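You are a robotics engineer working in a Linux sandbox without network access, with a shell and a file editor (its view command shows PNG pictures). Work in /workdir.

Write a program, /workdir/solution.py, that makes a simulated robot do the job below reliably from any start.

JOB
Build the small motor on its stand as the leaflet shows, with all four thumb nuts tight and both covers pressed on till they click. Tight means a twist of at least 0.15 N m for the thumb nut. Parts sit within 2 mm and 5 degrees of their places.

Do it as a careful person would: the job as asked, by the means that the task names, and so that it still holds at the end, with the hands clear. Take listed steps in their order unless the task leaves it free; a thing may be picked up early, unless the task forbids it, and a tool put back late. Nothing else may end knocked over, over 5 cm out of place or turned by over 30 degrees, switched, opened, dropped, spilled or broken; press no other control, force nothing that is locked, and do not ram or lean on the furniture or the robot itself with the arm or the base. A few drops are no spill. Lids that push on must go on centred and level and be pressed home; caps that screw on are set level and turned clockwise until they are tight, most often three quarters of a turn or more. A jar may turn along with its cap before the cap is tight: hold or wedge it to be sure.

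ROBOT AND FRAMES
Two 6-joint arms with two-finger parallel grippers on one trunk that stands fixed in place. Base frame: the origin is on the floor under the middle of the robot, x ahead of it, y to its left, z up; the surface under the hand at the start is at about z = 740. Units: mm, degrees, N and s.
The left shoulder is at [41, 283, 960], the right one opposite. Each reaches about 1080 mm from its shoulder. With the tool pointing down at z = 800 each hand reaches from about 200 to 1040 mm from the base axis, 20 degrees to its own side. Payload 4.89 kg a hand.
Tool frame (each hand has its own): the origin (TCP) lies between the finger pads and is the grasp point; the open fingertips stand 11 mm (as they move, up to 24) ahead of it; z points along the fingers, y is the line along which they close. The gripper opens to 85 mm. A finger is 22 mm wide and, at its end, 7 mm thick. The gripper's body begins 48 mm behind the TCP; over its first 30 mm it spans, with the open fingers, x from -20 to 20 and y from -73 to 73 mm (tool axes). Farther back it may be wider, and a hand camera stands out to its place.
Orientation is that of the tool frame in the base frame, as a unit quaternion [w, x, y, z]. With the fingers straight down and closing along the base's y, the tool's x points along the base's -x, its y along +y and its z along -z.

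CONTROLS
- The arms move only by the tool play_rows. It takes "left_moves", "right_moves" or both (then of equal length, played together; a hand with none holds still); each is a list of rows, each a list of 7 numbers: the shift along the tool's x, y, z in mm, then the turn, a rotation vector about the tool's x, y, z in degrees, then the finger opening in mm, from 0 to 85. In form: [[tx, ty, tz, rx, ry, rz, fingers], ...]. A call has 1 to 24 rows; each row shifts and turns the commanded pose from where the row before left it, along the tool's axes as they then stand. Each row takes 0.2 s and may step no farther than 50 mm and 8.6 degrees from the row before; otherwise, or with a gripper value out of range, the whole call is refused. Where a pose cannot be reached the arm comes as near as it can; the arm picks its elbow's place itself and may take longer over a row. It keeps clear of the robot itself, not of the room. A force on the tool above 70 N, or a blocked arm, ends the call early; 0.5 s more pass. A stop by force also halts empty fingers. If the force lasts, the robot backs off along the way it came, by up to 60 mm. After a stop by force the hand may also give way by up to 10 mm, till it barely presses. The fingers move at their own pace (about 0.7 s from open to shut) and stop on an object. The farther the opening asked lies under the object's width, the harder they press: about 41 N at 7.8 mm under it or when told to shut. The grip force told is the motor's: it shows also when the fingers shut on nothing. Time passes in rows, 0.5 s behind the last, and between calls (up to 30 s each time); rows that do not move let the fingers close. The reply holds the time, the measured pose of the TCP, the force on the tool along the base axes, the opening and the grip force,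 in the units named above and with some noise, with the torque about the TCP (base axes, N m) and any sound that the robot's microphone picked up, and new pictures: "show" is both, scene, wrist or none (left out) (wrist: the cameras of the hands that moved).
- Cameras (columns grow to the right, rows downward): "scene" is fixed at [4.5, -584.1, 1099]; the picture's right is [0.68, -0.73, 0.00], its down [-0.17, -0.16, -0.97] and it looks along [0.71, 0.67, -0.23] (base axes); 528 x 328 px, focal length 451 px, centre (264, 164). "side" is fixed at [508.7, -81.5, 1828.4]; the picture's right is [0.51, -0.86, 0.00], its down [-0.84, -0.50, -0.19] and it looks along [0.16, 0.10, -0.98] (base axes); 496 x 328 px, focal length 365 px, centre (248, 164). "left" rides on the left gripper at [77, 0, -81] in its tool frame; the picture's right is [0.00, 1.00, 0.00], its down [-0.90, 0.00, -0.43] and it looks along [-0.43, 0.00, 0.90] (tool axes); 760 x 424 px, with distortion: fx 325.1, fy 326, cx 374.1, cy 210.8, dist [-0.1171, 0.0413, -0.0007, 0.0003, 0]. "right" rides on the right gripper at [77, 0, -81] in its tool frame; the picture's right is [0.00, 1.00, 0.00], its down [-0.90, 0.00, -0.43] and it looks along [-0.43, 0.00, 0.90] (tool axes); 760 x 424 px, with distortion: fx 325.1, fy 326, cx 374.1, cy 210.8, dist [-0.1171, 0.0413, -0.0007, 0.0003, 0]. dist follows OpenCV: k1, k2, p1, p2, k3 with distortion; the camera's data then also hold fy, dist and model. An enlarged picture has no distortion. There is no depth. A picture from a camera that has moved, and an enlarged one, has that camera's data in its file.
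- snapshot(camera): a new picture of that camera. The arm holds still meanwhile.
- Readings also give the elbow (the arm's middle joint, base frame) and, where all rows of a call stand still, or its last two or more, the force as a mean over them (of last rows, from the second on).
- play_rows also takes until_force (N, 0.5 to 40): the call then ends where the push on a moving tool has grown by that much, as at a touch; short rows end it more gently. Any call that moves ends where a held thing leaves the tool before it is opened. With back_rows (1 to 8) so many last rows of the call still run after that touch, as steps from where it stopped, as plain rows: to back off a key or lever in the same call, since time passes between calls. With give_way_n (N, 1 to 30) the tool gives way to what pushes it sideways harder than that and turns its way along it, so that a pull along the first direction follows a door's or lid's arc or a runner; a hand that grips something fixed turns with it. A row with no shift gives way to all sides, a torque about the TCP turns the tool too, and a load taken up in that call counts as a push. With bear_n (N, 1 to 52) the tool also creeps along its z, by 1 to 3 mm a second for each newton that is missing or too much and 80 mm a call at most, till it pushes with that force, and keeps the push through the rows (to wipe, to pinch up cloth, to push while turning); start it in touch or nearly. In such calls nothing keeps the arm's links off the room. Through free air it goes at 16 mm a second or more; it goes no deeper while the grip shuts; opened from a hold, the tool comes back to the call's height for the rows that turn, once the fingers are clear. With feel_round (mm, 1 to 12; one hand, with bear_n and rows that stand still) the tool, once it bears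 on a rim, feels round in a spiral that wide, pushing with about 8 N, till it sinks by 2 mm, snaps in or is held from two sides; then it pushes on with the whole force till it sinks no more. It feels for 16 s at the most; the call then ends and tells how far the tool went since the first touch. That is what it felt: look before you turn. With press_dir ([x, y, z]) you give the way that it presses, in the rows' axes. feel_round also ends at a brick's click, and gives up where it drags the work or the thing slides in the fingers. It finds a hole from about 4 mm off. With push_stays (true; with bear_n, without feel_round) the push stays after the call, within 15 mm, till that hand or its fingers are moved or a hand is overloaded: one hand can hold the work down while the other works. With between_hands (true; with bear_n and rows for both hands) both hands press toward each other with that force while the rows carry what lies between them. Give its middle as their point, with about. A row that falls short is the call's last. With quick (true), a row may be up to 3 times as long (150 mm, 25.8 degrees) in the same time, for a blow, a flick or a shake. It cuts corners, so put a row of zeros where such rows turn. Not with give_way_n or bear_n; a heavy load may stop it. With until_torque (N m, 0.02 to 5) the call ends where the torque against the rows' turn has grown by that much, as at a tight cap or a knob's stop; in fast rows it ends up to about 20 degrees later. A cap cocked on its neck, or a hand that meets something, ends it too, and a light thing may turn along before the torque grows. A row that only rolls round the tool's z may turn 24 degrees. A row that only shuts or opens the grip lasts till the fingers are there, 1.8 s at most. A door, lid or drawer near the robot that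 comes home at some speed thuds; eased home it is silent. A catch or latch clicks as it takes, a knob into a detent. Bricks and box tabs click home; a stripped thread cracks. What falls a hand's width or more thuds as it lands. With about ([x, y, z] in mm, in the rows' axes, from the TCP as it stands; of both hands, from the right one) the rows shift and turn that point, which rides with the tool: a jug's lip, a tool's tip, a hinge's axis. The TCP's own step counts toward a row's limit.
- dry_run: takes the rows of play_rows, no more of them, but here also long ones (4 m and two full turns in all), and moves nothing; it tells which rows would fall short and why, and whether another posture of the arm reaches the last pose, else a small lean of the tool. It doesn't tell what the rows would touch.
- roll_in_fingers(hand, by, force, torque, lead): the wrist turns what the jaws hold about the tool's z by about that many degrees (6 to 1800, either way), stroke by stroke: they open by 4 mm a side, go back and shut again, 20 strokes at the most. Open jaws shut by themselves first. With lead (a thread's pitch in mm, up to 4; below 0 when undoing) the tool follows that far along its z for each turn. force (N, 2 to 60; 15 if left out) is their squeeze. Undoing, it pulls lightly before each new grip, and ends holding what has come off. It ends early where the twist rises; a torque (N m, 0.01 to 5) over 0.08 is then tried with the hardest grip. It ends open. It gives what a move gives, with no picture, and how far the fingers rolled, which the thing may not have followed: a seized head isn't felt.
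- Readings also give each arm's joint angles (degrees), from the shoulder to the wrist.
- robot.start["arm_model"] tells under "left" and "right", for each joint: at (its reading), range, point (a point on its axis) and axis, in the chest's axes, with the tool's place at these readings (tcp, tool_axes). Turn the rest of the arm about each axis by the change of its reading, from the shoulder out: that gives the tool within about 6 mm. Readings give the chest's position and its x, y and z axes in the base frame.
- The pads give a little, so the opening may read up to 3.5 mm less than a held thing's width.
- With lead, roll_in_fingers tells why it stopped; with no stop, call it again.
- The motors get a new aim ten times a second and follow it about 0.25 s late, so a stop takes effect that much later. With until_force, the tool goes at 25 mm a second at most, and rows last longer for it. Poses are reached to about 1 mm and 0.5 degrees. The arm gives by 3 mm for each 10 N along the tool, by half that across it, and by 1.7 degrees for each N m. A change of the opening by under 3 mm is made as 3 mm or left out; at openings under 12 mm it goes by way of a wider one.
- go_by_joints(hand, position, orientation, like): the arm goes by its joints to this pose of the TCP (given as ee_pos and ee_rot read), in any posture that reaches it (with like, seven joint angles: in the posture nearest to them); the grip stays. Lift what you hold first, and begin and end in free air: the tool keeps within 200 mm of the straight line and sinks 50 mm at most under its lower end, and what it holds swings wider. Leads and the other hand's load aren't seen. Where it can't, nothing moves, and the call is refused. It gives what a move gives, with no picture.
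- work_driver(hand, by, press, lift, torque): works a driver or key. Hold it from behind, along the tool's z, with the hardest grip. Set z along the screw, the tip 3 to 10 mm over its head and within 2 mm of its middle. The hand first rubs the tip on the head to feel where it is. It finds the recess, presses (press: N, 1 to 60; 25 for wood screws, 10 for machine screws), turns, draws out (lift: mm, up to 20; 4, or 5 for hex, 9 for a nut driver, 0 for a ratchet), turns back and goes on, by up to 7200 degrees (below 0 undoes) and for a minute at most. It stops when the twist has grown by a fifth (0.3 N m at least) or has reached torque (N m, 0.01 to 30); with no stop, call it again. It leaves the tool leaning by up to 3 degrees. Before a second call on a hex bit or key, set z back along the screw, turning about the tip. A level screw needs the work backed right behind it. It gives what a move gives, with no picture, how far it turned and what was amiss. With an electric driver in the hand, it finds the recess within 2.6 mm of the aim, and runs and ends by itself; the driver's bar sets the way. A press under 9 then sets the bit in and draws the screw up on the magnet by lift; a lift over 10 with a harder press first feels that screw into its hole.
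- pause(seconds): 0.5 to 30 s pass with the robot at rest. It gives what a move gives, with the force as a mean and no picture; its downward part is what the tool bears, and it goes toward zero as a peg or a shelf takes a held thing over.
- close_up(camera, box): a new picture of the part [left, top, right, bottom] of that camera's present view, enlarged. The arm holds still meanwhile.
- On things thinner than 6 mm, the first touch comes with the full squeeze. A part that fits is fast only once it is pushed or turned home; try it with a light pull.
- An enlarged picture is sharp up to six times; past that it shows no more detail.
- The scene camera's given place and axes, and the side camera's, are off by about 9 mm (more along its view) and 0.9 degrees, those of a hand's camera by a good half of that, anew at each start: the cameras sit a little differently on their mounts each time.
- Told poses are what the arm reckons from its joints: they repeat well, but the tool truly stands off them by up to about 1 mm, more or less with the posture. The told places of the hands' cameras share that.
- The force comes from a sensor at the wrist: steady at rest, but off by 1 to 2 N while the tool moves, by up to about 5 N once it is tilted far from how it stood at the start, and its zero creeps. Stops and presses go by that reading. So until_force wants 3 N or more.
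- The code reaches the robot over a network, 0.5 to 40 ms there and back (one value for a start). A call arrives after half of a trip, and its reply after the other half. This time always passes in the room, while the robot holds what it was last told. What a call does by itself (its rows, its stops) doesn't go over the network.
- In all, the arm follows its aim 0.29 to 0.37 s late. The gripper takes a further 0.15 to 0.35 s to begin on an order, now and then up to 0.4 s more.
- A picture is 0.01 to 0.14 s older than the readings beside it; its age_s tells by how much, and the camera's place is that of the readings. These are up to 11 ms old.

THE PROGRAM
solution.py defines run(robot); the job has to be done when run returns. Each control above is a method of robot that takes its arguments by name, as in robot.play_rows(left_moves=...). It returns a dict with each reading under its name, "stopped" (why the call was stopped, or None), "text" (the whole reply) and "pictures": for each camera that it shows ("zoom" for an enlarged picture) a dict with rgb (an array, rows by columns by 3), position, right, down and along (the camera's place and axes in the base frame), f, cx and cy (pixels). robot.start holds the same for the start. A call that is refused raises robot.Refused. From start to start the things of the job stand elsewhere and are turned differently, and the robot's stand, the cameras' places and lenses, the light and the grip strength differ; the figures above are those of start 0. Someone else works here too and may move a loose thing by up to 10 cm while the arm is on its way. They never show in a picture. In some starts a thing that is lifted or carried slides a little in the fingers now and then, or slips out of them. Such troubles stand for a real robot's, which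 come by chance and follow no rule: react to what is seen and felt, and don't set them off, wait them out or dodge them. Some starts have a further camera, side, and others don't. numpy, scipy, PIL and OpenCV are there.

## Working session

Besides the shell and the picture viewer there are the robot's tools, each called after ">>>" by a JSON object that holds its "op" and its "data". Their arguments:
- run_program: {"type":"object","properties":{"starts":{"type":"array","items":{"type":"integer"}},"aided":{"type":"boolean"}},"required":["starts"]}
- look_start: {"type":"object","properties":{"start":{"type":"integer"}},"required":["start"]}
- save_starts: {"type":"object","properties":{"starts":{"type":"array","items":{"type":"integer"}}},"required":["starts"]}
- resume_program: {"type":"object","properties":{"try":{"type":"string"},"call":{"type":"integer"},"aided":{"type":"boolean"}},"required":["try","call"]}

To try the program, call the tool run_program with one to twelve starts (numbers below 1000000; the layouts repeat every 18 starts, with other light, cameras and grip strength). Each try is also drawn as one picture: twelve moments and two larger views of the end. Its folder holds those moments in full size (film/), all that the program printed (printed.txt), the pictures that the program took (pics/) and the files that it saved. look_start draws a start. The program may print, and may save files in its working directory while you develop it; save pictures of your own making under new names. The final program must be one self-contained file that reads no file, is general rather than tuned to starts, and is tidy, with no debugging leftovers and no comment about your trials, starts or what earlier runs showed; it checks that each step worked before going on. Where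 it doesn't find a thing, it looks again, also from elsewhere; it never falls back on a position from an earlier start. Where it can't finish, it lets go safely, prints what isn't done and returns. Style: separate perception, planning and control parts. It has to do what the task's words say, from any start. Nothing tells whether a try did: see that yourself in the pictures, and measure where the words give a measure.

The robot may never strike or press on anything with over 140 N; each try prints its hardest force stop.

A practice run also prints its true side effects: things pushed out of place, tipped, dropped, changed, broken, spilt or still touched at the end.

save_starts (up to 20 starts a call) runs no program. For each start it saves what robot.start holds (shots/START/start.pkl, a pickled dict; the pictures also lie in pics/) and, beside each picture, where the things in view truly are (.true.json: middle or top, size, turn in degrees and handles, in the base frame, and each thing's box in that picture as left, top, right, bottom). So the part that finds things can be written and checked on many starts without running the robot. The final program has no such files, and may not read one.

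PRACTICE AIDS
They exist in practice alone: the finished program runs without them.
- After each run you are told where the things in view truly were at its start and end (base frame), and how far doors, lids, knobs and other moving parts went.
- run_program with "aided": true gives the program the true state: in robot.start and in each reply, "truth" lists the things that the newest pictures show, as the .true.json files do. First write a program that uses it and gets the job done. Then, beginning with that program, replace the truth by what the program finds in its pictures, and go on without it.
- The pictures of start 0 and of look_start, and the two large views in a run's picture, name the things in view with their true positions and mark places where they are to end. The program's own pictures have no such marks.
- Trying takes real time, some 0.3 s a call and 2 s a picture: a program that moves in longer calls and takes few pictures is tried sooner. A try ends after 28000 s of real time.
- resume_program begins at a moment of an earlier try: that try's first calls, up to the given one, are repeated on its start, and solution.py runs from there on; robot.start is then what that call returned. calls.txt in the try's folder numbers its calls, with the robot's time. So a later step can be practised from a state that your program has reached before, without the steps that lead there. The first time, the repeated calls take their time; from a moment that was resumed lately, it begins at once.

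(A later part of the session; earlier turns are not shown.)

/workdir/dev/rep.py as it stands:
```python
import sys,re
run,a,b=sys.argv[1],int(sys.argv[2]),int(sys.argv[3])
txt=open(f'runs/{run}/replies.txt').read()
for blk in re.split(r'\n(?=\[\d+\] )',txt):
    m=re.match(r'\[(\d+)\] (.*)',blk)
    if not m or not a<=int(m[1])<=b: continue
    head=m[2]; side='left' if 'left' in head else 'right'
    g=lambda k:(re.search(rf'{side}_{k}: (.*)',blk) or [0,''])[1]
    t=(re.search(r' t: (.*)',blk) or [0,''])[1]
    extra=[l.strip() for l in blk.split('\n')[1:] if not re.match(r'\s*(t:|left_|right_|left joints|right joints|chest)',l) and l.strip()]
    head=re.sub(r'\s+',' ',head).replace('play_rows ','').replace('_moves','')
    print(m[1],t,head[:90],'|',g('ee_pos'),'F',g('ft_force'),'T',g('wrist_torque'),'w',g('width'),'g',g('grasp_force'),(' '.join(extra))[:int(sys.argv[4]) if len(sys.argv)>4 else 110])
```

View /workdir/v/m.png

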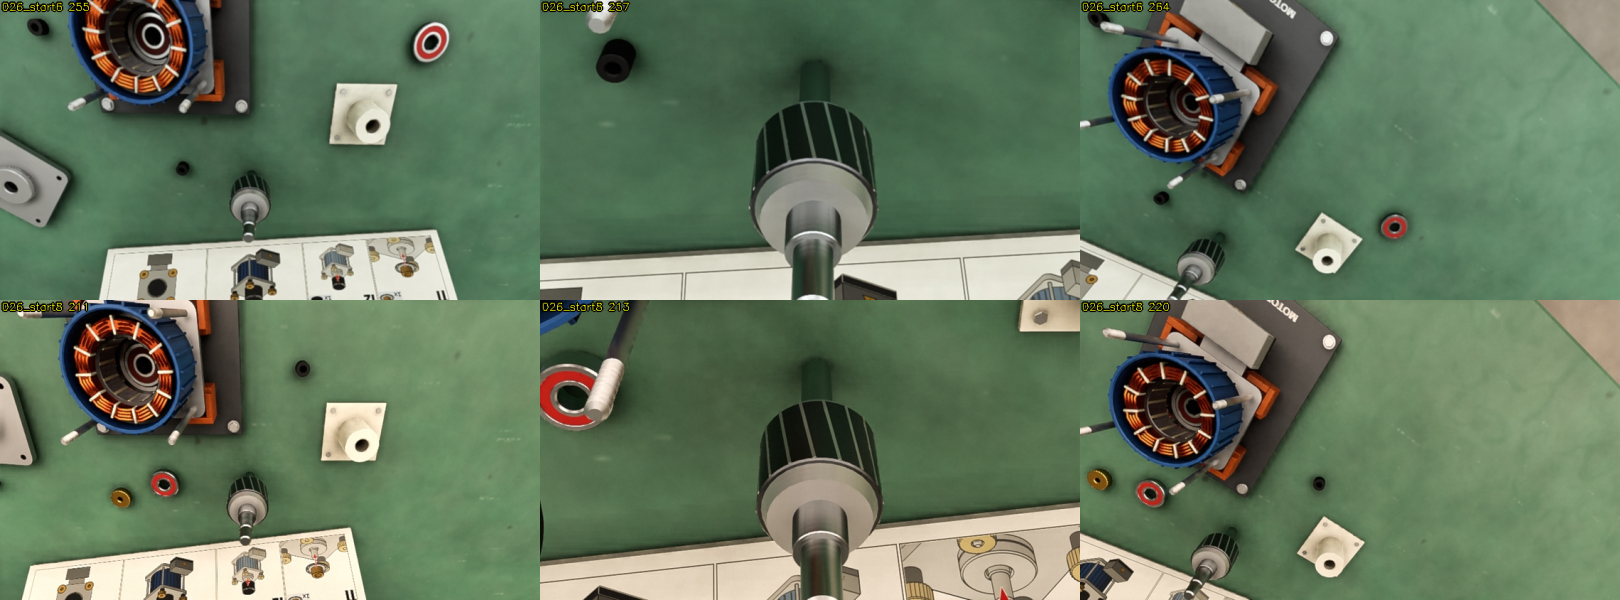

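```bash
cd /workdir; awk -F'[][]' '$2>=176 && $2<=262' runs/026_start2/log.txt | grep -v "CHECKP\|stage\|motor\|load\|above" | cut -c1-200 | head -30; echo; awk -F'[][]' '$2>=128 && $2<=470' runs/026_start14/log.txt | grep -v "CHECKP\|stage\|motor\|load\|above\|on bench\|press\|shut\|gripped"| cut -c1-200 | head -64
```

```text
[176]  on bench <[838.88 521.53 739.74] r[0. 0. 0.]> 0.87 280
[183]  shut 83.50 [-0.5  0.2  1.3] [-0.11  0.22 -0.31]
[184]  gripped [-0.27 -0.04  0.04  0.    0.    0.  ] 0.86 180
[185] DROP stator 5 [793.49 335.4  951.28]
[186] TROUBLE stator dropped by the test at [793.39 335.3  951.58] 
[188] looked [793.39 335.3 ] missing (stator) clues ((stator [675. 493. 768.]))
[195]  inspected stator [674.82 493.   768.44] 3 views (<[661.02 489.33 802.32] r[   0.57   -1.76 -179.9 ]> 178.82 0.83 117 True)
[195]   -> (<[661.23 488.71 740.  ] r[0.   0.   0.09]> 0.00 True)
[195] plan stator FITS left lean 0.00 width 82.50 depth 24.00 tilt 0.00 0.00 <[661.23 488.71 792.04] r[ 0.  0. 15.]> <[750.47 149.32 836.44] r[ 0.   0.  -0.1]> 10.20
[197]  on bench <[661.56 488.12 739.74] r[ 0.  0. 15.]> 0.82 325
[200]  on bench <[662.03 487.93 739.74] r[ 0.  0. 15.]> 0.89 295
[205]  shut 83.10 [0.4 0.6 0. ] [0.09 0.06 0.07]
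[206]  gripped [-0.13  0.01 -0.06  0.    0.    0.  ] 0.87 180
[217]    touch 4.00 [ 0.2   0.32 -0.17] [-0.1 -0.7 -5.6]
[221]  seated [ 0.33  0.19 -0.85] 0.00 0.84 325
[221] plan rotor FITS left lean 0.00 width 10.00 depth 15.00 tilt 0.00 0.00 <[603.28 514.26 881.5 ] r[0. 0. 0.]> <[750.47 149.32 895.9 ] r[ 0.   0.  -0.1]> 4.88
[223]  on bench <[599.56 514.05 739.74] r[0. 0. 0.]> 0.00 483
[223] TROUBLE rotor it isn't where it was at [603.37 514.94 928.37] 
[225] looked [603.37 514.94] missing (rotor) clues ()
[227] looked [530.47 589.32] missing (rotor) clues ()
[229] looked [720.47 569.32] missing (rotor) clues ()
[231] looked [730.47 349.32] missing (rotor) clues ()
[233] looked [530.47 299.32] missing (rotor) clues ()
[239]  inspected rotor [750.47 149.32 820.4 ] 3 views (<[785.67  87.29 825.52] r[-88.98  52.16  91.05]> 88.68 0.34 625 True)
[241] looked [720.47 289.32] missing (rotor) clues ()
[243] looked [880.47 429.32] missing (rotor) clues ()
[245] looked [880.47 669.32] missing (rotor) clues ()
[247] looked [690.47 849.32] missing (rotor) clues ()
[249] looked [650.47 149.32] missing (rotor) clues ()
[251] looked [720.47   9.32] missing (rotor) clues ()

[135] TROUBLE bearing it slipped out of the fingers at [744.87 156.03 929.14] 
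[137] looked [744.87 156.03] missing (rotor bearing thumb nut) clues ()
[139] looked [649.67 150.66] missing (rotor bearing thumb nut) clues ((thumb nut [532. 286. 745.]) (rotor [593. 309. 762.]) (thumb nut [533. 287. 746.]))
[146]  inspected thumb nut [532.12 285.92 745.  ] 3 views (<[532.68 285.88 739.06] r[ 0.42  0.07 -0.01]> 0.43 0.73 660 True)
[146]   -> (<[532.69 285.84 740.  ] r[-0.    0.   -0.01]> 0.00 True)
[153]  inspected rotor [592.52 309.31 761.51] 3 views (<[655.12 281.13 760.43] r[113.28 -23.25 115.76]> 91.22 0.58 1453 True)
[153]   -> (<[655.14 281.13 759.99] r[-114.56   23.3   114.52]> 90.00 False)
[155] looked [719.67 290.66] missing (bearing) clues ()
[157] looked [719.67  10.66] missing (bearing) clues ()
[159] looked [729.67 350.66] missing (bearing) clues ((bearing [872. 293. 747.]))
[165]  inspected bearing [871.61 292.71 747.43] 3 views (<[866.68 290.65 755.35] r[ 83.8  -58.39  83.99]> 90.14 0.75 882 False)
[172]  inspected bearing [749.67 150.66 791.3 ] 3 views (<[753.32 147.49 778.5 ] r[-22.15 -87.84 -22.22]> 90.16 0.30 252 False)
[175] looked [729.67 -49.34] missing (bearing) clues ()
[177] looked [529.67 300.66] missing (bearing) clues ()
[179] looked [529.67   0.66] missing (bearing) clues ()
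[182] looked [879.67 430.66] missing (bearing) clues ((bearing [868. 293. 748.]))
[188]  inspected bearing [868.23 292.71 747.77] 3 views (<[866.64 290.42 755.35] r[ 83.12 -58.86  83.42]> 90.22 0.71 914 False)
[191] looked [ 879.67 -129.34] missing (bearing) clues ()
[194] looked [719.67 570.66] missing (bearing) clues ()
[197] looked [ 719.67 -269.34] missing (bearing) clues ()
[200] looked [529.67 590.66] missing (bearing) clues ()
[203] looked [ 529.67 -289.34] missing (bearing) clues ()
[206] looked [879.67 670.66] missing (bearing) clues ()
[209] looked [ 879.67 -369.34] missing (bearing) clues ()
[212] looked [689.67 850.66] missing (bearing) clues ()
[215] looked [ 689.67 -549.34] missing (bearing) clues ()
[215] plan rotor LAYS left lean 42 width 39.99 depth 20 tilt 90.00 0.00 <[591.25 308.38 769.39] r[ -8.46 -41.42 -22.05]> <[678.82 320.54 809.46] r[-0. 48.  0.]> 3.28
[228]  set down [-0.7  -0.07 -0.86] [-0.3  2.  -4.2]
[236]  inspected rotor [669.42 320.54 806.05] 3 views (<[669.05 319.4  739.46] r[-0.11  0.02  0.11]> 0.11 0.43 1341 True)
[236]   -> (<[669.07 319.53 740.  ] r[0.   0.   0.11]> 0.00 True)
[236] plan bearing FITS left lean 4.00 width 32.00 depth 5.00 tilt 0.00 0.00 <[556.61 255.97 769.24] r[ -1.57  -3.79 -44.98]> <[749.36 150.66 817.44] r[ 0.   -4.    0.08]> 21.54
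[261]  seated [ 0.01 -0.1  -1.07] 0.00 0.89 311
[271] plan stator FITS left lean 0.00 width 82.50 depth 24.00 tilt 0.00 0.00 <[876.72 237.45 792.04] r[0. 0. 0.]> <[749.67 150.66 836.44] r[0.   0.   0.08]> 7.06
[289]    touch 4.00 [ 0.42 -0.38 -0.3 ] [ 0.5  1.1 -4.3]
[293]  seated [ 0.2  -0.2  -1.26] 0.00 0.88 325
[293] plan rotor FITS left lean 0.00 width 10.00 depth 15.00 tilt 0.00 0.00 <[669.07 319.53 881.5 ] r[ 0.  0. -0.]> <[749.67 150.66 895.9 ] r[0.   0.   0.08]> 4.90
[301] TROUBLE rotor it slipped out of the fingers at [669.66 320.23 969.26] 
[303] looked [669.66 320.23] missing (rotor bearing) clues ((rotor [670. 320. 806.]) (rotor [683. 321. 762.]))
[309]  inspected rotor [669.55 320.39 806.  ] 3 views (<[669.44 319.87 739.46] r[-0.04  0.03  0.09]> 0.05 0.57 1348 True)
[309]   -> (<[669.47 319.91 740.  ] r[-0.   -0.    0.09]> 0.00 True)
[311] looked [719.67 290.66] missing (bearing) clues ()
[313] looked [729.67 350.66] missing (bearing) clues ((bearing [871. 292. 747.]))
[320]  inspected bearing [870.92 291.61 747.49] 3 views (<[866.77 290.68 755.29] r[-83.47  58.46  83.95]> 89.69 0.81 940 False)
[322] looked [529.67 300.66] missing (bearing) clues ()
[324] looked [649.67 150.66] missing (bearing) clues ()
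[326] looked [879.67 430.66] missing (bearing) clues ((bearing [866. 294. 747.]))
[333]  inspected bearing [865.6  293.84 747.14] 3 views (<[863.37 299.96 755.62] r[-54.43 -77.35 -54.59]> 90.18 0.75 867 False)
[335] looked [719.67 570.66] missing (bearing) clues ()
[337] looked [529.67 590.66] missing (bearing) clues ()
[339] looked [719.67  10.66] missing (bearing) clues ()
[341] looked [529.67   0.66] missing (bearing) clues ()
[344] looked [729.67 -49.34] missing (bearing) clues ()
[347] looked [879.67 670.66] missing (bearing) clues ()
[350] looked [ 879.67 -129.34] missing (bearing) clues ()
[353] looked [689.67 850.66] missing (bearing) clues ()
[356] looked [ 719.67 -269.34] missing (bearing) clues ()
[358] looked [ 529.67 -289.34] missing (bearing) clues ()
[360] looked [ 879.67 -369.34] missing (bearing) clues ()
[362] looked [ 689.67 -549.34] missing (bearing) clues ()
[362] plan rotor FITS left lean 0.00 width 10.00 depth 15.00 tilt 0.00 0.00 <[669.47 319.91 881.5 ] r[-0. -0.  0.]> <[749.67 150.66 895.9 ] r[0.   0.   0.08]> 4.90
[385]    touch 4.00 [ 0.14  0.31 -0.95] [ 0.2  0.7 -1.7]
[389]  seated [-0.06  0.34 -1.04] 0.00 0.75 409
[391] looked [748.82 150.69] missing (bearing) clues ()
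[393] looked [649.67 150.66] missing (bearing) clues ()
```

```bash
cd /workdir; awk -F'[][]' '$2>=30 && $2<=150' runs/026_start13/log.txt | grep -v "CHECKP\|motor\|stage\|on bench" | cut -c1-170 | head -62
```

```text
[31] post <[821.42 288.41 740.  ] r[0.   0.   0.09]> parts ((encoder cover [ 601. -130.] 0.80) (thumb nut [600. 229.] 0.85) (thumb nut [ 915. -199.] 0.85) (thumb nut [924
[31] plan terminal block FITS left lean 0.00 width 20.00 depth 11.00 tilt 0.00 0.00 <[631.7  334.75 778.12] r[  0.     0.   -84.99]> <[679.04  84.91 820.52] r[-0.    0.  
[38]  shut 20.00 [ 0.2 -0.2  0.1] [-0.04  0.4  -0.02]
[39]  gripped [ 0.28  0.09  0.07  0.    0.   -0.19] 0.76 185
[41]  load [-0.04 -0.07  0.04  0.12  0.07 -0.  ] 0.65 185
[45]  load [-0.01 -0.04  0.02  0.07  0.15 -0.01] 0.64 184
[53]  above [-0.37 -0.19 14.67] [ 0.6 -0.2 -0.8]
[54]    touch 3.00 [ 0.43 -0.59 11.67] [0.5 0.7 0.3]
[56]    touch 5.00 [ 0.23 -0.09 11.07] [0.3 0.1 0.2]
[59]  load [-0.   -0.05  0.02  0.08  0.14  0.03] 0.62 184
[59]  load, wide <[ 0.01 -1.82 -4.09] r[ 3.94 -0.02 -0.17]> 0.84 203 True
[67]  above [ 0.44 -0.26 15.27] [-0.1 -0.3 -0.7]
[68]    touch 3.00 [ 0.14 -0.06  8.97] [-0.5 -0.5 -0.2]
[69]    touch 5.00 [-0.06 -0.26  8.97] [0.2 0.4 1.1]
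[72]  load [ 0.01 -0.02 -0.02 -0.02  0.01  0.11] 0.81 203
[72]  load, wide <[-0.02  0.4   0.88] r[-1.58 -0.    0.03]> 0.85 194 False
[76]  above [-0.08 -0.26 14.42] [-0.8 -0.2 -0.2]
[78]    touch 3.00 [ 0.02 -0.06  9.02] [-0.2  0.  -0.4]
[79]    touch 5.00 [-0.38 -0.06  9.02] [-0.5 -0.1  1.2]
[82]  load [ 0.01 -0.03 -0.02  0.01  0.02  0.04] 0.81 203
[82]  load, wide <[0.  0.6 1.2] r[-1.77 -0.   -0.06]> 0.81 197 False
[90]  above [-0.21 -0.19 15.11] [-0.6  0.  -0.7]
[92]    touch 3.00 [-0.41 -0.29  8.81] [-0.4 -0.6 -0.7]
[93]    touch 5.00 [-0.61 -0.39  8.81] [-0.7 -0.7  0.7]
[96]  load [ 0.02 -0.03 -0.04 -0.01  0.02  0.03] 0.80 203
[96]  load, wide <[-0.    0.55  1.12] r[-1.72  0.    0.06]> 0.78 198 False
[104]  above [ 0.5  -0.87 14.69] [-0.1  0.3  0.1]
[106]    touch 3.00 [-0.2  -0.17  8.89] [-0.7 -0.1 -0.1]
[107]    touch 5.00 [-0.2  -0.17  8.89] [-0.1 -0.3 -0.1]
[110]  load [ 0.01 -0.02 -0.03  0.    0.02  0.04] 0.82 203
[110]  load, wide <[-0.01  0.49  1.03] r[-1.65  0.01  0.02]> 0.81 198 False
[112]  above [-0.09 -0.07 14.74] [-0.1 -0.3 -1.1]
[114]    touch 3.00 [-0.09 -0.07  8.84] [-0.1 -0.2 -0.5]
[115]    touch 5.00 [-0.29 -0.17  8.84] [-0.2  0.3  1.1]
[116] TROUBLE terminal block it doesn't go home at [673.85  83.56 843.62] 
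[118]  load [-0.03 -0.02 -0.    0.01 -0.06  0.06] 0.80 203
[121]  set down [-0.08  0.07 -3.66] [-0.5 -0.8  0. ]
[125] looked [673.85  83.56] missing () clues ()
[125] plan terminal block FITS left lean 0.00 width 20.00 depth 11.00 tilt 0.00 0.00 <[680.93 -60.8  778.12] r[0.   0.   4.31]> <[679.04  84.91 820.52] r[-0.    0.   -0.0
[132]  shut 20.00 [ 0.1 -0.3 -0.1] [ 0.09 -0.15  0.17]
[133]  gripped [ 0.07  0.02  0.08  0.    0.   -0.1 ] 0.64 188
[135]  load [-0.04 -0.03  0.04  0.11  0.09  0.05] 0.64 192
[139]  load [ 0.03  0.    0.01  0.06  0.16 -0.08] 0.60 189
[142]  above [-0.05 -0.13 14.47] [-0.5 -0.2 -0.7]
[149]  seated [-0.23 -0.26  0.26] 0.21 0.84 194
[149] plan capacitor FITS left lean 0.00 width 18.00 depth 12.00 tilt 0.00 0.00 <[575.26 -47.34 778.39] r[  0.   -0.  -56.1]> <[679.08 110.71 820.79] r[ 0.    0.   89.92]
```

```bash
cd /workdir; awk -F'[][]' '$2>=60 && $2<=112' runs/026_start15/log.txt | grep -v "CHECKP\|motor\|stage\|on bench" | cut -c1-190 | head -30; echo;  awk -F'[][]' '$2>=132 && $2<=175' runs/026_start17/log.txt | grep -v "CHECKP\|motor\|on bench" | cut -c1-190 | head -30; echo; grep -B6 -A1 "TROUBLE.*in the way" runs/026_start12/log.txt | grep -v "CHECKP\|motor"| cut -c1-190 | head -24
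```

```text
[60]  seated [-0.23 -0.22  1.37] 0.59 0.83 194
[60] plan capacitor FITS left lean 0.00 width 18.00 depth 12.00 tilt 0.00 0.00 <[733.23 178.61 778.39] r[  0.     0.   -51.03]> <[778.77  11.22 820.79] r[  0.   -0.  -89.9]> 19.37
[67]  shut 17.90 [ 0.4  0.7 -0.1] [ 0.15  0.28 -0.25]
[68]  gripped [-0.04 -0.08 -0.07  0.    0.    0.32] 0.68 111
[70]  load [-0.14  0.09 -0.07  0.02 -0.19 -0.24] 0.67 110
[74]  load [-0.04  0.15 -0.02  0.03 -0.2  -0.43] 0.66 112
[82]  above [ 0.27 -0.95 15.02] [ 0.3 -0.3  0.1]
[83]    touch 3.00 [ 0.77 -0.15 11.72] [0.6 0.1 0.2]
[85]    touch 5.00 [ 0.67 -0.15 11.22] [ 0.3  0.  -0.3]
[88]  load [-0.05  0.14 -0.03  0.02 -0.18 -0.38] 0.64 112
[88]  load, wide <[ 4.83  0.07 -5.49] r[  0.08 -15.55   0.24]> 0.81 126 True
[90] TROUBLE capacitor something was in the way at [779.31  16.34 839.15] 
[92]  load [-0.02 -0.06 -0.05 -0.02 -0.02  0.4 ] 0.56 124
[92]  load, wide <[-5.55 -0.08  3.98] r[-0.01 13.64  0.04]> 0.81 112 True
[95]  set down [-0.27  0.1  -2.97] [-0.3 -0.1  0.6]
[99] looked [779.31  16.34] missing () clues ()
[99] plan capacitor FITS left lean 0.00 width 18.00 depth 12.00 tilt 0.00 0.00 <[780.5  219.72 778.39] r[0.   0.   8.27]> <[778.77  11.22 820.79] r[  0.   -0.  -89.9]> 17.59
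[106]  shut 17.90 [0.9 0.1 0.1] [0.64 0.18 0.14]
[107]  gripped [ 0.09  0.02 -0.05  0.    0.   -0.23] 0.56 113
[109]  load [-0.21  0.01 -0.08 -0.   -0.18 -0.05] 0.74 110

[134]  load [-0.2  -0.04  0.06 -0.08 -0.28  0.14] 0.79 173
[141]  above [ 0.   -0.29 12.63] [ 0.5  0.3 -0.1]
[142]    touch 3.00 [-0.3  -0.09  8.23] [-0.3  0.3  0.3]
[146]  seated [-0.43  0.02 -1.69] -1.13 0.18 230
[146] DOUBT terminal box lid
[152]  inspected terminal box lid [777.3  199.4  800.15] 3 views (<[777.07 200.36 792.1 ] r[-15.82  -6.64  89.58]> 15.45 0.78 1003 True)
[152]   -> (<[777.07 200.36 792.17] r[-15.82  -6.64  89.58]> 15.45 False)
[152] plan terminal box lid LAYS left lean 10 width 59.20 depth 12 tilt 15.45 5.62 <[769.94 202.35 824.06] r[ -0.05 -10.    -0.56]> <[780.76 380.04 775.61] r[ 0.    4.41 -0.  ]> 0.02
[159]  shut 60.80 [-0.3  0.1  0. ] [-0.31  0.49  0.13]
[160]  gripped [-0.48 -0.26  1.52  0.    0.34  0.  ] 0.54 222
[162]  load [ 0.01 -0.01 -0.04  0.12  0.03 -1.63] 0.49 222
[165]  set down [-0.59 -1.5   0.43] [-0.4  0.2  0.5]
[174]  inspected terminal box lid [779.74 379.39 755.8 ] 3 views (<[778.85 378.26 738.9 ] r[-0.3  -0.99 89.  ]> 0.94 0.72 1037 True)
[174]   -> (<[778.66 378.16 740.  ] r[ 0.    0.   89.01]> 0.00 True)
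[174] plan terminal box lid FITS left lean 0.00 width 28.60 depth 16.00 tilt 0.00 0.00 <[778.66 378.16 773.82] r[ 0.    0.   89.01]> <[777.3  199.4  823.22] r[ 0.    0.   89.89]> 12.31

[787]    swing 312.50 yaw -158.55 None [-0.5 -0.5 -0.6] [ 0.05  0.04 -0.01] 22.00
[789]  nut 1.41 0.91 [-0.8   0.49  0.  ] 1.00 gap 0.18
[790] plan thumb nut FITS left lean 22.00 width 21.40 depth 8.00 tilt 0.00 0.00 <[993.4  147.03 768.62] r[ -8.64 -20.85 -44.43]> <[811.14 235.37 901.02] r[  0.01 -22.     0.07]> 24.88
[793]  on bench <[995.96 144.46 739.9 ] r[  0.   0. -45.]> 0.80 220
[795] TROUBLE thumb nut something was in the way at [993.79 147.38 816.66] 
[798] looked [993.79 147.38] missing (thumb nut) clues ((thumb nut [996. 145. 745.]) (thumb nut [997. 146. 746.]))
[805]  inspected thumb nut [996.22 144.87 745.  ] 3 views (<[996.1  144.58 739.72] r[-0.39 -1.11 -0.06]> 1.18 0.78 661 True)
[805]   -> (<[996.   144.61 740.  ] r[-0.    0.   -0.06]> 0.00 True)
[805] plan thumb nut FITS left lean 22.00 width 21.40 depth 8.00 tilt 0.00 0.00 <[993.51 147.11 768.62] r[ -8.64 -20.85 -44.43]> <[811.14 235.37 901.02] r[  0.01 -22.     0.07]> 24.88
[807]  on bench <[996.04 144.71 739.9 ] r[ -0.   0. -45.]> 0.84 220
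[809] TROUBLE thumb nut something was in the way at [992.59 147.07 816.25] 
```

```bash
cd /workdir; python dev/rep.py 026_start12 791 797 200;  awk -F'[][]' '$2>=809 && $2<=850' runs/026_start12/log.txt | grep -v "CHECKP\|motor\|on bench" | cut -c1-190 | head -14; grep "leaflet" runs/026_start12/log.txt; for d in runs/020_start* runs/026_start*; do awk '/plan terminal box lid/{p=1;next} p&&/(touch|stage)/{last=$0} p&&/seated/{print FILENAME, last, "|", $0; p=0} /plan (bearing|stator)/{p=0}' $d/log.txt | sed 's/runs.//; s/.log.txt//' | cut -c1-170; done
```

```text
791 1543.2 real=10.6 left=24x[-154.08 203.62 -16.2 2.85 -11.71 178.8 ]35.4 | [837.0, 150.0, 960.0] F [-0.7, 1.2, 0.5] T [-0.17, -0.08, 0.01] w 35.1 g 0.1 
792 1544.9 real=2.1 left=5x[-120.15 80.5 67.04 5.88 -9.77 19.09]35.4 | [994.0, 146.3, 927.5] F [-2.0, 0.8, 0.4] T [-0.09, -0.26, 0.07] w 35.1 g 0.0 
793  close_up real=1.5 camera=left box=[263, 10, 474, 128] |  F  T  w  g  3.30 times; it has an f, cx and cy of its own
794 1546.5 real=2.5 left=3x[30.19 0.04 75.17 -0.06 0.12 0.09]35.4 | [994.0, 146.2, 847.4] F [-0.8, 1.1, 1.3] T [-0.11, -0.06, 0.01] w 35.1 g 0.0 
795 1548.9 real=6.4 left=15x[24.56 0.09 61.15 -0.06 0.12 0.09]35.4 until_force=8 | [994.5, 146.5, 816.0] F [-1.0, 0.6, 0.6] T [-0.05, -0.09, 0.04] w 35.1 g 0.1 stopped in row 9 (left hand): the force on the tool changed by as much as was asked; the commanded pose now lies on the row's line, as far along as the tool got
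796 1550.4 real=2.2 left=4x[ -40.41 -0.32 -103.75 0. 0. 0. ]35.4 | [992.6, 146.8, 926.9] F [-0.6, 0.1, -0.1] T [-0.02, -0.09, 0.01] w 35.1 g 0.1 
797 1552.6 real=3.2 left=8x[ 62.54 -15.24 -123.94 -11.37 13.94 -43.42]85.0 | [898.4, 174.3, 1030.3] F [0.4, -0.3, 0.9] T [0.06, 0.08, -0.02] w 85.3 g 0.1 
[809] TROUBLE thumb nut something was in the way at [992.59 147.07 816.25] 
[813] looked [992.59 147.07] missing (thumb nut) clues ((thumb nut [996. 145. 745.]) (thumb nut [997. 146. 746.]))
[820]  inspected thumb nut [995.96 144.51 745.  ] 3 views (<[996.04 144.5  739.92] r[-0.31 -1.54 -0.05]> 1.57 0.74 660 True)
[820]   -> (<[995.9  144.53 740.  ] r[ 0.   -0.   -0.05]> 0.00 True)
[820] plan thumb nut LAYS left lean -20 width 21.40 depth 6 tilt 0.00 0.00 <[994.65 145.58 768.83] r[-24.37   8.87 138.22]> <[840.72  41.82 768.83] r[-10.47  18.13  59.37]> 4.10
[828]  shut 21.20 [-0.3  0.8  1.1] [0.02 0.13 0.71]
[829]  gripped [-0.13 -0.03 -0.18  0.    0.    0.  ] 0.82 164
[831]  load [-0.01  0.05 -0.01 -0.02  0.    0.  ] 0.87 164
[834]  set down [0.68 0.45 0.03] [-1.7 -0.4  1.3]
[836] plan thumb nut FITS left lean 0.00 width 21.40 depth 8.00 tilt 0.00 0.00 <[839.9   40.41 766.26] r[0. 0. 0.]> <[814.67 235.38 898.66] r[  0.     0.   -14.93]> 8.35
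[843]  shut 21.20 [-0.5  0.5  1.5] [0.29 0.09 0.27]
[844]  gripped [ 0.23 -0.01 -0.01  0.    0.    0.  ] 0.89 194
[846]  load [-0.02 -0.04 -0.01  0.03 -0.05  0.  ] 0.95 194
[849]  load [-0.02 -0.03 -0.01  0.03 -0.05  0.  ] 0.94 193
[29] leaflet [237.98 -16.01 -44.4 ] -0.43
020_start0 [110]    touch 3.00 [-0.27 -0.11  8.08] [0.7 0.3 0.5] | [114]  seated [ 0.31 -0.65  1.44] -0.38 0.99 271
020_start14 [97]    touch 3.00 [-0.04 -0.37  6.32] [0.4 0.7 1.6] | [101]  seated [0.26 0.03 1.06] 0.20 0.38 313
020_start15 [122]    touch 3.00 [-0.22 -0.47  7.82] [ 1.4 -0.3  1.2] | [126]  seated [-0.06  0.19  1.74] 0.02 0.88 313
020_start2 [106]    touch 3.00 [-0.47 -0.12  8.33] [ 0.1 -0.5  0.9] | [110]  seated [ 0.34 -0.1  -0.6 ] 0.36 0.29 276
020_start4 [107]    touch 3.00 [-0.12  0.14  7.46] [-0.7  0.   1.4] | [111]  seated [-0.19 -0.24 -0.13] -0.32 0.70 266
020_start5 [120]    touch 3.00 [0.52 0.44 5.85] [ 0.4 -0.3 -0.5] | [124]  seated [-0.53 -0.3   1.93] 0.08 0.96 313
020_start6 [105]    touch 3.00 [ 0.8  -0.24  6.24] [ 0.4 -0.1  1.1] | [109]  seated [0.05 0.42 0.88] -0.01 0.53 313
020_start7 [108]    touch 3.00 [-0.54  0.05  6.32] [-0.4  0.   1.4] | [112]  seated [-0.25  0.09  0.27] 0.48 0.84 313
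020_start8 [119]    touch 3.00 [-0.02 -0.08  7.09] [-0.7  0.8  0.9] | [123]  seated [-0.    0.25 -0.34] -0.09 0.84 313
020_start9 [126]    stage 4.50 [0.42 0.16 3.96] [-0.3  0.2  0.6] | [130]  seated [-0.25 -0.22  1.79] 0.06 0.77 313
026_start12 [196]    touch 3.00 [-0.17 -0.35  7.68] [-0.8  0.2  1.2] | [200]  seated [-0.08  0.54  1.  ] 0.30 0.93 258
026_start13 [203]    touch 3.00 [-0.09  0.16  7.55] [ 0.4 -0.3  0.1] | [207]  seated [ 0.01 -0.51  1.02] 0.13 0.96 259
026_start14 [110]    touch 3.00 [ 0.   -0.37  7.98] [0.8 0.5 1.6] | [114]  seated [0.07 0.47 0.76] 0.11 0.91 264
026_start15 [145]    touch 3.00 [-0.14  0.12  7.54] [ 0.8 -0.2  0.6] | [149]  seated [0.22 0.37 1.52] -0.21 0.86 245
026_start16 [115]    touch 3.00 [-0.24  0.34  7.69] [-0.9 -0.6  1.1] | [119]  seated [-0.46 -0.36  1.79] 0.00 0.86 313
026_start17 [142]    touch 3.00 [-0.3  -0.09  8.23] [-0.3  0.3  0.3] | [146]  seated [-0.43  0.02 -1.69] -1.13 0.18 230
026_start17 [198]    stage 4.50 [ 0.31 -0.08  4.14] [0.3 0.  0. ] | [202]  seated [ 0.15 -0.34  1.02] 0.45 0.93 265
026_start2 [124]    touch 3.00 [-0.18 -0.11  8.11] [-0.5 -0.7  1. ] | [128]  seated [ 0.03 -0.14  1.46] 0.33 0.96 274
026_start4 [169]    stage 4.50 [0.   0.05 4.34] [-0.5  0.   0.2] | [173]  seated [-0.01  0.23  1.19] 0.32 0.79 264
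026_start5 [122]    stage 4.50 [-0.2   0.17  4.73] [-0.1 -0.6 -0.4] | [126]  seated [-0.41 -0.34  1.63] -0.23 0.88 313
026_start6 [163]    stage 4.50 [-0.03  0.02  3.76] [ 0.  -0.1  0.4] | [167]  seated [ 0.29 -0.31  1.52] -0.35 0.86 275
026_start8 [112]    touch 3.00 [-0.73 -0.13  8.38] [-1.   0.   0.6] | [116]  seated [0.14 0.58 0.78] 0.03 0.89 277
026_start9 [164]    stage 4.50 [-0.65 -0.38  4.96] [-1.5 -0.3  3. ] | [168]  seated [ 0.53 -0.09  1.65] 0.00 1.00 270
```

```bash
cd /workdir
cp -r dev/src dev/old/src_026; sed -n 1,221p dev/src/10_geometry.py
```

```text
"""Builds the small motor on its stand, step by step as its leaflet shows.

Perception fits edge models of the parts to pictures of the hand cameras, planning picks the arm
and the grip for each part, and control moves the arms and feels each part home.
Units: mm, degrees, N, in the robot's base frame unless said otherwise.
"""
import contextlib
import copy
import functools
import itertools
from dataclasses import dataclass, replace

import cv2
import numpy as np
from scipy import ndimage
from scipy.spatial.transform import Rotation

# =================================================================================================
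# Geometry
# =================================================================================================

UP = np.array([0.0, 0.0, 1.0])
TABLE_Z = 740.0


def vec(*values):
    return np.array(values, float)


def turn(x=0.0, y=0.0, z=0.0):
    """The rotation matrix of a rotation vector given in degrees."""
    return cv2.Rodrigues(np.radians(vec(x, y, z)))[0]


def turn_vector(R):
    return np.degrees(Rotation.from_matrix(R).as_rotvec())


def wrap(angle, period=360.0):
    return (angle + period / 2) % period - period / 2


def unit(v):
    return v / np.maximum(np.linalg.norm(v, axis=-1, keepdims=True), 1e-9)


def angle_between(A, B):
    return float(np.linalg.norm(turn_vector(A.T @ B)))


def squared(R, axis, boxy):
    """The axes R of a box or a cylinder, turned so that it lies flat against a plane across the parent's given axis."""
    normal = R[axis]
    flat = np.trunc(normal / np.abs(normal).max()) if boxy or abs(normal[2]) > 0.7 else unit(normal * (1, 1, 0))
    about = np.cross(flat, normal)
    return R @ turn(*unit(about) * np.degrees(np.arcsin(np.linalg.norm(about))))


def first_of(options):
    return next(filter(None, options), None)


class Pose:
    """A frame: its origin p and its axes, the columns of R."""

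    def __init__(self, p=(0, 0, 0), R=None):
        self.p = np.array(p, float)
        self.R = np.eye(3) if R is None else R

    def __matmul__(self, other):
        return Pose(self.apply(other.p), self.R @ other.R)

    def apply(self, points):
        return np.asarray(points, float) @ self.R.T + self.p

    def local(self, points):
        return (np.asarray(points, float) - self.p) @ self.R

    def inverse(self):
        return Pose(-self.p @ self.R, self.R.T)

    def shifted(self, shift):
        return Pose(self.p + shift, self.R)

    def raised(self, height):
        return self.shifted(UP * height)

    def nudged(self, step):
        """Shifted by step[:3] and turned by step[3:] about its origin, along the parent's axes."""
        return Pose(self.p + step[:3], turn(*step[3:6]) @ self.R)

    @property
    def yaw(self):
        return float(np.degrees(np.arctan2(self.R[1, 0], self.R[0, 0])))

    @property
    def tilt(self):
        return float(np.degrees(np.arccos(np.clip(self.R[2, 2], -1, 1))))


def upright(p, yaw=0.0):
    return Pose(p, turn(z=yaw))


def hand_down(yaw=0.0, lean=0.0):
    """Tool axes with the fingers down, the camera looking toward yaw and the tips leant that way."""
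    return turn(z=yaw) @ turn(y=180.0 - lean)


def hand_yaw(R):
    return float(np.degrees(np.arctan2(-R[0, 1], R[1, 1])))


def fingertip(opening):
    """How far the fingertips stand ahead of the TCP; the linkage swings them out as they shut."""
    return np.sqrt(57.5 ** 2 - (opening / 2 - 5.5) ** 2) - 33.0


# =================================================================================================
# Shapes: solids that know their own edges and what they hide
# =================================================================================================

def ring(radius, z, at=(0, 0), arc=(0, 360)):
    """Points and tangents along a level circle."""
    count = int(np.clip(radius * 5, 28, 110) * (arc[1] - arc[0]) / 360) + 1
    a = np.radians(arc[0] + (arc[1] - arc[0]) * (np.arange(count) + 0.5) / count)
    c, s = np.cos(a), np.sin(a)
    return np.column_stack([at[0] + radius * c, at[1] + radius * s, z + 0 * a, -s, c, 0 * a])


def line(a, b, spacing=1.5):
    """Points and tangents along a straight edge."""
    a, b = vec(*a), vec(*b)
    count = max(3, int(np.linalg.norm(b - a) / spacing))
    t = (np.arange(count)[:, None] + 0.5) / count
    return np.hstack([a + t * (b - a), np.tile(unit(b - a), (count, 1))])


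def frame(half_x, half_y, z, at=(0, 0), corner=0.0, spacing=1.5):
    """Points and tangents round a level rectangle, with rounded corners if they are large."""
    x, y, edges = half_x - corner, half_y - corner, []
    for s in (-1, 1):
        edges.append(line((at[0] - x, at[1] + s * half_y, z), (at[0] + x, at[1] + s * half_y, z), spacing))
        edges.append(line((at[0] + s * half_x, at[1] - y, z), (at[0] + s * half_x, at[1] + y, z), spacing))
    if corner > 3:
        for k, (sx, sy) in enumerate([(1, 1), (-1, 1), (-1, -1), (1, -1)]):
            edges.append(ring(corner, z, (at[0] + sx * x, at[1] + sy * y), (90 * k, 90 * k + 90)))
    return np.vstack(edges)


def prism_distance(across, z, low, high):
    """Signed distance to an upright prism, given the signed distance to its section."""
    along = np.maximum(low - z, z - high)
    return np.hypot(np.maximum(across, 0), np.maximum(along, 0)) + np.minimum(np.maximum(across, along), 0)


@dataclass
class Tube:
    """An upright cylinder, perhaps bored; with outline, its two sides count as edges."""
    radius: float
    low: float
    high: float
    bore: float = 0.0
    at: tuple = (0.0, 0.0)
    outline: bool = False

    def distance(self, p):
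        r = np.hypot(p[..., 0] - self.at[0], p[..., 1] - self.at[1])
        across = np.maximum(r - self.radius, self.bore - r) if self.bore else r - self.radius
        return prism_distance(across, p[..., 2], self.low, self.high)

    def hull(self):
        return np.vstack([ring(self.radius, z, self.at)[::2, :3] for z in (self.low, self.high)])

    def sides(self, eye):
        d = eye[:2] - self.at
        if not self.outline or np.hypot(*d) < self.radius + 8:
            return []
        toward, half = np.arctan2(d[1], d[0]), np.arccos(self.radius / np.hypot(*d))
        feet = [self.at + self.radius * vec(np.cos(a), np.sin(a)) for a in (toward - half, toward + half)]
        spacing = max(0.6, (self.high - self.low) / 24)
        return [line((*f, self.low + 0.8), (*f, self.high - 0.8), spacing) for f in feet]


@dataclass
class Block:
    """An upright box, its upright edges rounded by corner."""
    half_x: float
    half_y: float
    low: float
    high: float
    at: tuple = (0.0, 0.0)
    corner: float = 0.0

    def distance(self, p):
        dx = np.abs(p[..., 0] - self.at[0]) - self.half_x + self.corner
        dy = np.abs(p[..., 1] - self.at[1]) - self.half_y + self.corner
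        across = np.hypot(np.maximum(dx, 0), np.maximum(dy, 0)) + np.minimum(np.maximum(dx, dy), 0)
        return prism_distance(across - self.corner, p[..., 2], self.low, self.high)

    def hull(self):
        return np.array(list(itertools.product((self.at[0] - self.half_x, self.at[0] + self.half_x),
                                               (self.at[1] - self.half_y, self.at[1] + self.half_y),
                                               (self.low, self.high))), float)

    def sides(self, eye):
        return []


class Shape:
    """Edges to look for in a picture, the solids that may hide them or stand in the way, and the underside's edges."""

    def __init__(self, edges=(), solids=(), under=()):
        self.edges, self.solids, self.under = list(edges), list(solids), list(under)

    def samples(self, eye):
        sides = [edge for solid in self.solids for edge in solid.sides(eye)]
        return np.vstack(self.edges + sides + (self.under if eye[2] < 0 else []))

    def distance(self, points):
        return np.min([solid.distance(points) for solid in self.solids], axis=0)
```

```bash
cd /workdir; sed -n 1,185p dev/src/30_vision.py
```

```text
# =================================================================================================
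# Perception: pictures and edge fitting
# =================================================================================================

class View:
    """One picture with its camera. The camera's told pose is put right by the mount's offset."""

    def __init__(self, picture, mount=None):
        self.rgb = picture["rgb"]
        axes = np.column_stack([picture["right"], picture["down"], picture["along"]])
        self.told = Pose(picture["position"], Rotation.from_matrix(axes).as_matrix())
        self.pose = self.told @ (mount or Pose())
        self.focal = vec(picture["f"], picture.get("fy", picture["f"]))
        self.centre = vec(picture["cx"], picture["cy"]) - 0.5
        self.dist = picture.get("dist")
        self.screens = []  # (shape, pose) of what else stands in the picture
        self._levels = {}

    def project(self, points, pose=None):
        q = (pose or self.pose).local(points)
        xy = q[..., :2] / np.maximum(q[..., 2:], 1.0)
        if self.dist is not None:
            r2 = np.minimum((xy * xy).sum(-1, keepdims=True), 4.0)
            xy = xy * (1 + r2 * (self.dist[0] + r2 * self.dist[1]))
        return xy * self.focal + self.centre

    def rays(self, pixels):
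        xy = bent = (np.asarray(pixels, float) - self.centre) / self.focal
        for _ in range(8 if self.dist is not None else 0):
            r2 = (xy * xy).sum(-1, keepdims=True)
            xy = bent / (1 + r2 * (self.dist[0] + r2 * self.dist[1]))
        return np.concatenate([xy, np.ones_like(xy[..., :1])], -1) @ self.pose.R.T

    def on_level(self, pixels, z):
        rays = self.rays(pixels)
        return self.pose.p + rays * (z - self.pose.p[2]) / np.minimum(rays[..., 2:], -1e-3)

    def shows(self, pixels, border=2):
        height, width = self.rgb.shape[:2]
        return ((pixels > border) & (pixels < (width - 1 - border, height - 1 - border))).all(-1)

    def scale(self, point):
        """Pixels per mm at a point."""
        return self.focal[0] / max(self.pose.local(point)[2], 20.0)

    def tones(self, blur):
        """The picture in tones that weigh dark and bright edges alike, blurred by so many pixels."""
        blur = round(max(blur, 0.7) * 2) / 2
        if blur not in self._levels:
            self._levels[blur] = cv2.GaussianBlur(np.sqrt(self.rgb.astype(np.float32) + 6), (0, 0), blur)
        return self._levels[blur]


def read_pixels(image, pixels):
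    flat = pixels.reshape(-1, 2).astype(np.float32)
    padded = np.resize(flat, (-(-len(flat) // 512) * 512, 2)).reshape(-1, 512, 2)
    values = cv2.remap(image, padded, None, cv2.INTER_LINEAR, borderMode=cv2.BORDER_REPLICATE)
    return values.reshape(-1, *image.shape[2:])[:len(flat)].reshape(*pixels.shape[:-1], *image.shape[2:])


RAY_STEPS = np.concatenate([np.arange(0.5, 8, 0.7), np.arange(8, 150, 2.5)])


def unhidden(view, points, screens, margin):
    rays = points[:, None] + unit(view.pose.p - points)[:, None] * RAY_STEPS[:, None]
    before_camera = RAY_STEPS < np.linalg.norm(view.pose.p - points, axis=1)[:, None] - 25
    hidden = np.zeros(len(points), bool)
    for shape, pose in screens:
        hidden |= ((shape.distance(pose.local(rays)) < margin) & before_camera).any(1)
    return ~hidden


def edges_in_view(view, shape, pose):
    """The shape's edge points that the view can see, in the shape's frame, with their normals in the picture."""
    samples = shape.samples(pose.local(view.pose.p))
    points = pose.apply(samples[:, :3])
    pixels = view.project(points)
    along = view.project(pose.apply(samples[:, :3] + 0.1 * samples[:, 3:])) - pixels
    keep = view.shows(pixels, 4) & (np.linalg.norm(along, axis=1) > 0.025 * view.scale(pose.p))
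    keep[keep] = unhidden(view, points[keep], [(shape, pose)], -0.35)
    keep[keep] = unhidden(view, points[keep], view.screens, -0.1)
    return samples[keep, :3], unit(along[keep])[:, ::-1] * (1, -1)


EDGE_LEVEL = 0.55  # the step in tone that counts as half an edge


def edge_scores(view, points, normals, poses, blur):
    """For each pose, how well the picture's edges lie along the given ones, from 0 to 1."""
    sigma = max(blur * view.scale(poses[0].p), 1.0)
    image = view.tones(sigma)
    stride = max(1, len(points) // 260)
    points, normals = points[::stride], normals[::stride]
    pixels = view.project(np.stack([pose.apply(points) for pose in poses]))

    def step(direction):
        change = read_pixels(image, pixels + direction * sigma) - read_pixels(image, pixels - direction * sigma)
        return np.sqrt(np.einsum("...k,...k", change, change))

    strength = np.maximum(step(normals) - step(normals[:, ::-1] * (1, -1)), 0)
    return (strength / (strength + EDGE_LEVEL) * view.shows(pixels)).mean(1)


def search(view, shape, guess, reach, step, yaws=(0.0,), axes=None):
    """The pose near guess, on a grid of level shifts and turns, whose edges match the picture best."""
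    axes = np.eye(3)[:2] if axes is None else axes
    grid = np.arange(-np.ceil(reach / step), np.ceil(reach / step) + 1) * step
    shifts = [vec(a, b) @ axes for a in grid for b in grid if np.hypot(a, b) <= reach + step / 2]
    best = (0.0, guess)
    for yaw in yaws:
        turned = guess.nudged(vec(0, 0, 0, 0, 0, yaw))
        points, normals = edges_in_view(view, shape, turned)
        if len(points) >= 12:
            poses = [turned.shifted(shift) for shift in shifts]
            scores = edge_scores(view, points, normals, poses, 0.55 * step)
            best = max(best, (scores.max(), poses[scores.argmax()]), key=lambda found: found[0])
    return best[1], best[0]


def nearest_edges(view, pixels, normals, window):
    """Along each normal, the offset in pixels of the likeliest edge within the window, and its weight."""
    sigma = max(window / 5, 0.9)
    spacing = sigma / 2
    count = int(window / spacing) + 3
    offsets = np.arange(-count, count + 1) * spacing
    across = pixels[:, None] + normals[:, None] * offsets[:, None]
    aside = normals[:, None, ::-1] * (1, -1) * max(1.5, sigma)
    profile = sum(read_pixels(view.tones(sigma), across + k * aside) for k in (-1, 0, 1)) / 3
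    strength = np.linalg.norm(profile[:, 2:] - profile[:, :-2], axis=2) * 2
    before, middle, after = strength[:, :-2], strength[:, 1:-1], strength[:, 2:]
    offsets = offsets[2:-2]
    merit = middle * (middle >= before) * (middle > after) * np.exp(-0.5 * (offsets / (0.6 * window)) ** 2)
    rows, k = np.arange(len(pixels)), merit.argmax(1)
    a, b, c = before[rows, k], middle[rows, k], after[rows, k]
    found = offsets[k] + spacing * np.clip(0.5 * (a - c) / np.minimum(a - 2 * b + c, -1e-6), -0.5, 0.5)
    return found, (merit[rows, k] > 0) * b * b / (b * b + EDGE_LEVEL ** 2)


@dataclass
class Fit:
    values: np.ndarray
    support: float  # the share of the visible edges that were found in their place
    count: int
    pose: Pose = None


def fit_edges(scene, spread, windows):
    """Finds the values for which scene(values), a list of (view, camera pose, shape, pose), matches the pictures.

    spread is how far each value may be expected from zero; windows are the search widths in mm.
    """
    spread = np.asarray(spread, float)
    values, free = np.zeros(len(spread)), np.flatnonzero(spread)
    support, count = 0.0, 0
    for window in windows:
        matches = []
        for view, camera, shape, pose in scene(values):
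            view.pose = camera
            points, normals = edges_in_view(view, shape, pose)
            if len(points) == 0:
                return Fit(values, 0.0, 0)
            pixels, scale = view.project(pose.apply(points)), view.scale(pose.p)
            offsets, weights = nearest_edges(view, pixels, normals, max(window * scale, 2.0))
            matches.append((points, normals, pixels + normals * offsets[:, None], weights, scale))

        def misses(x):
            return np.concatenate([((view.project(pose.apply(points), camera) - found) * normals).sum(1) / scale
                                   for (view, camera, _, pose), (points, normals, found, _, scale)
                                   in zip(scene(x), matches)])

        weights = np.concatenate([m[3] for m in matches])
        grain = np.concatenate([np.full(len(m[0]), max(window / 4, 0.45 / m[4])) for m in matches])
        miss = misses(values)
        slope = np.column_stack([(misses(values + 0.01 * np.eye(len(values))[k]) - miss) * 100 for k in free])
        change = np.zeros(len(free))
        for _ in range(5):
            w = weights / (1 + ((miss + slope @ change) / grain) ** 2) / (3 * grain) ** 2
            change = -np.linalg.solve((slope.T * w) @ slope + np.diag(spread[free] ** -2),
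                                      slope.T @ (w * miss) + values[free] / spread[free] ** 2)
        values[free] += change
        support = float(np.mean((weights > 0.25) & (np.abs(miss + slope @ change) < 2 * grain)))
        count = len(miss)
    for view, camera, _, _ in scene(values):
        view.pose = camera
```

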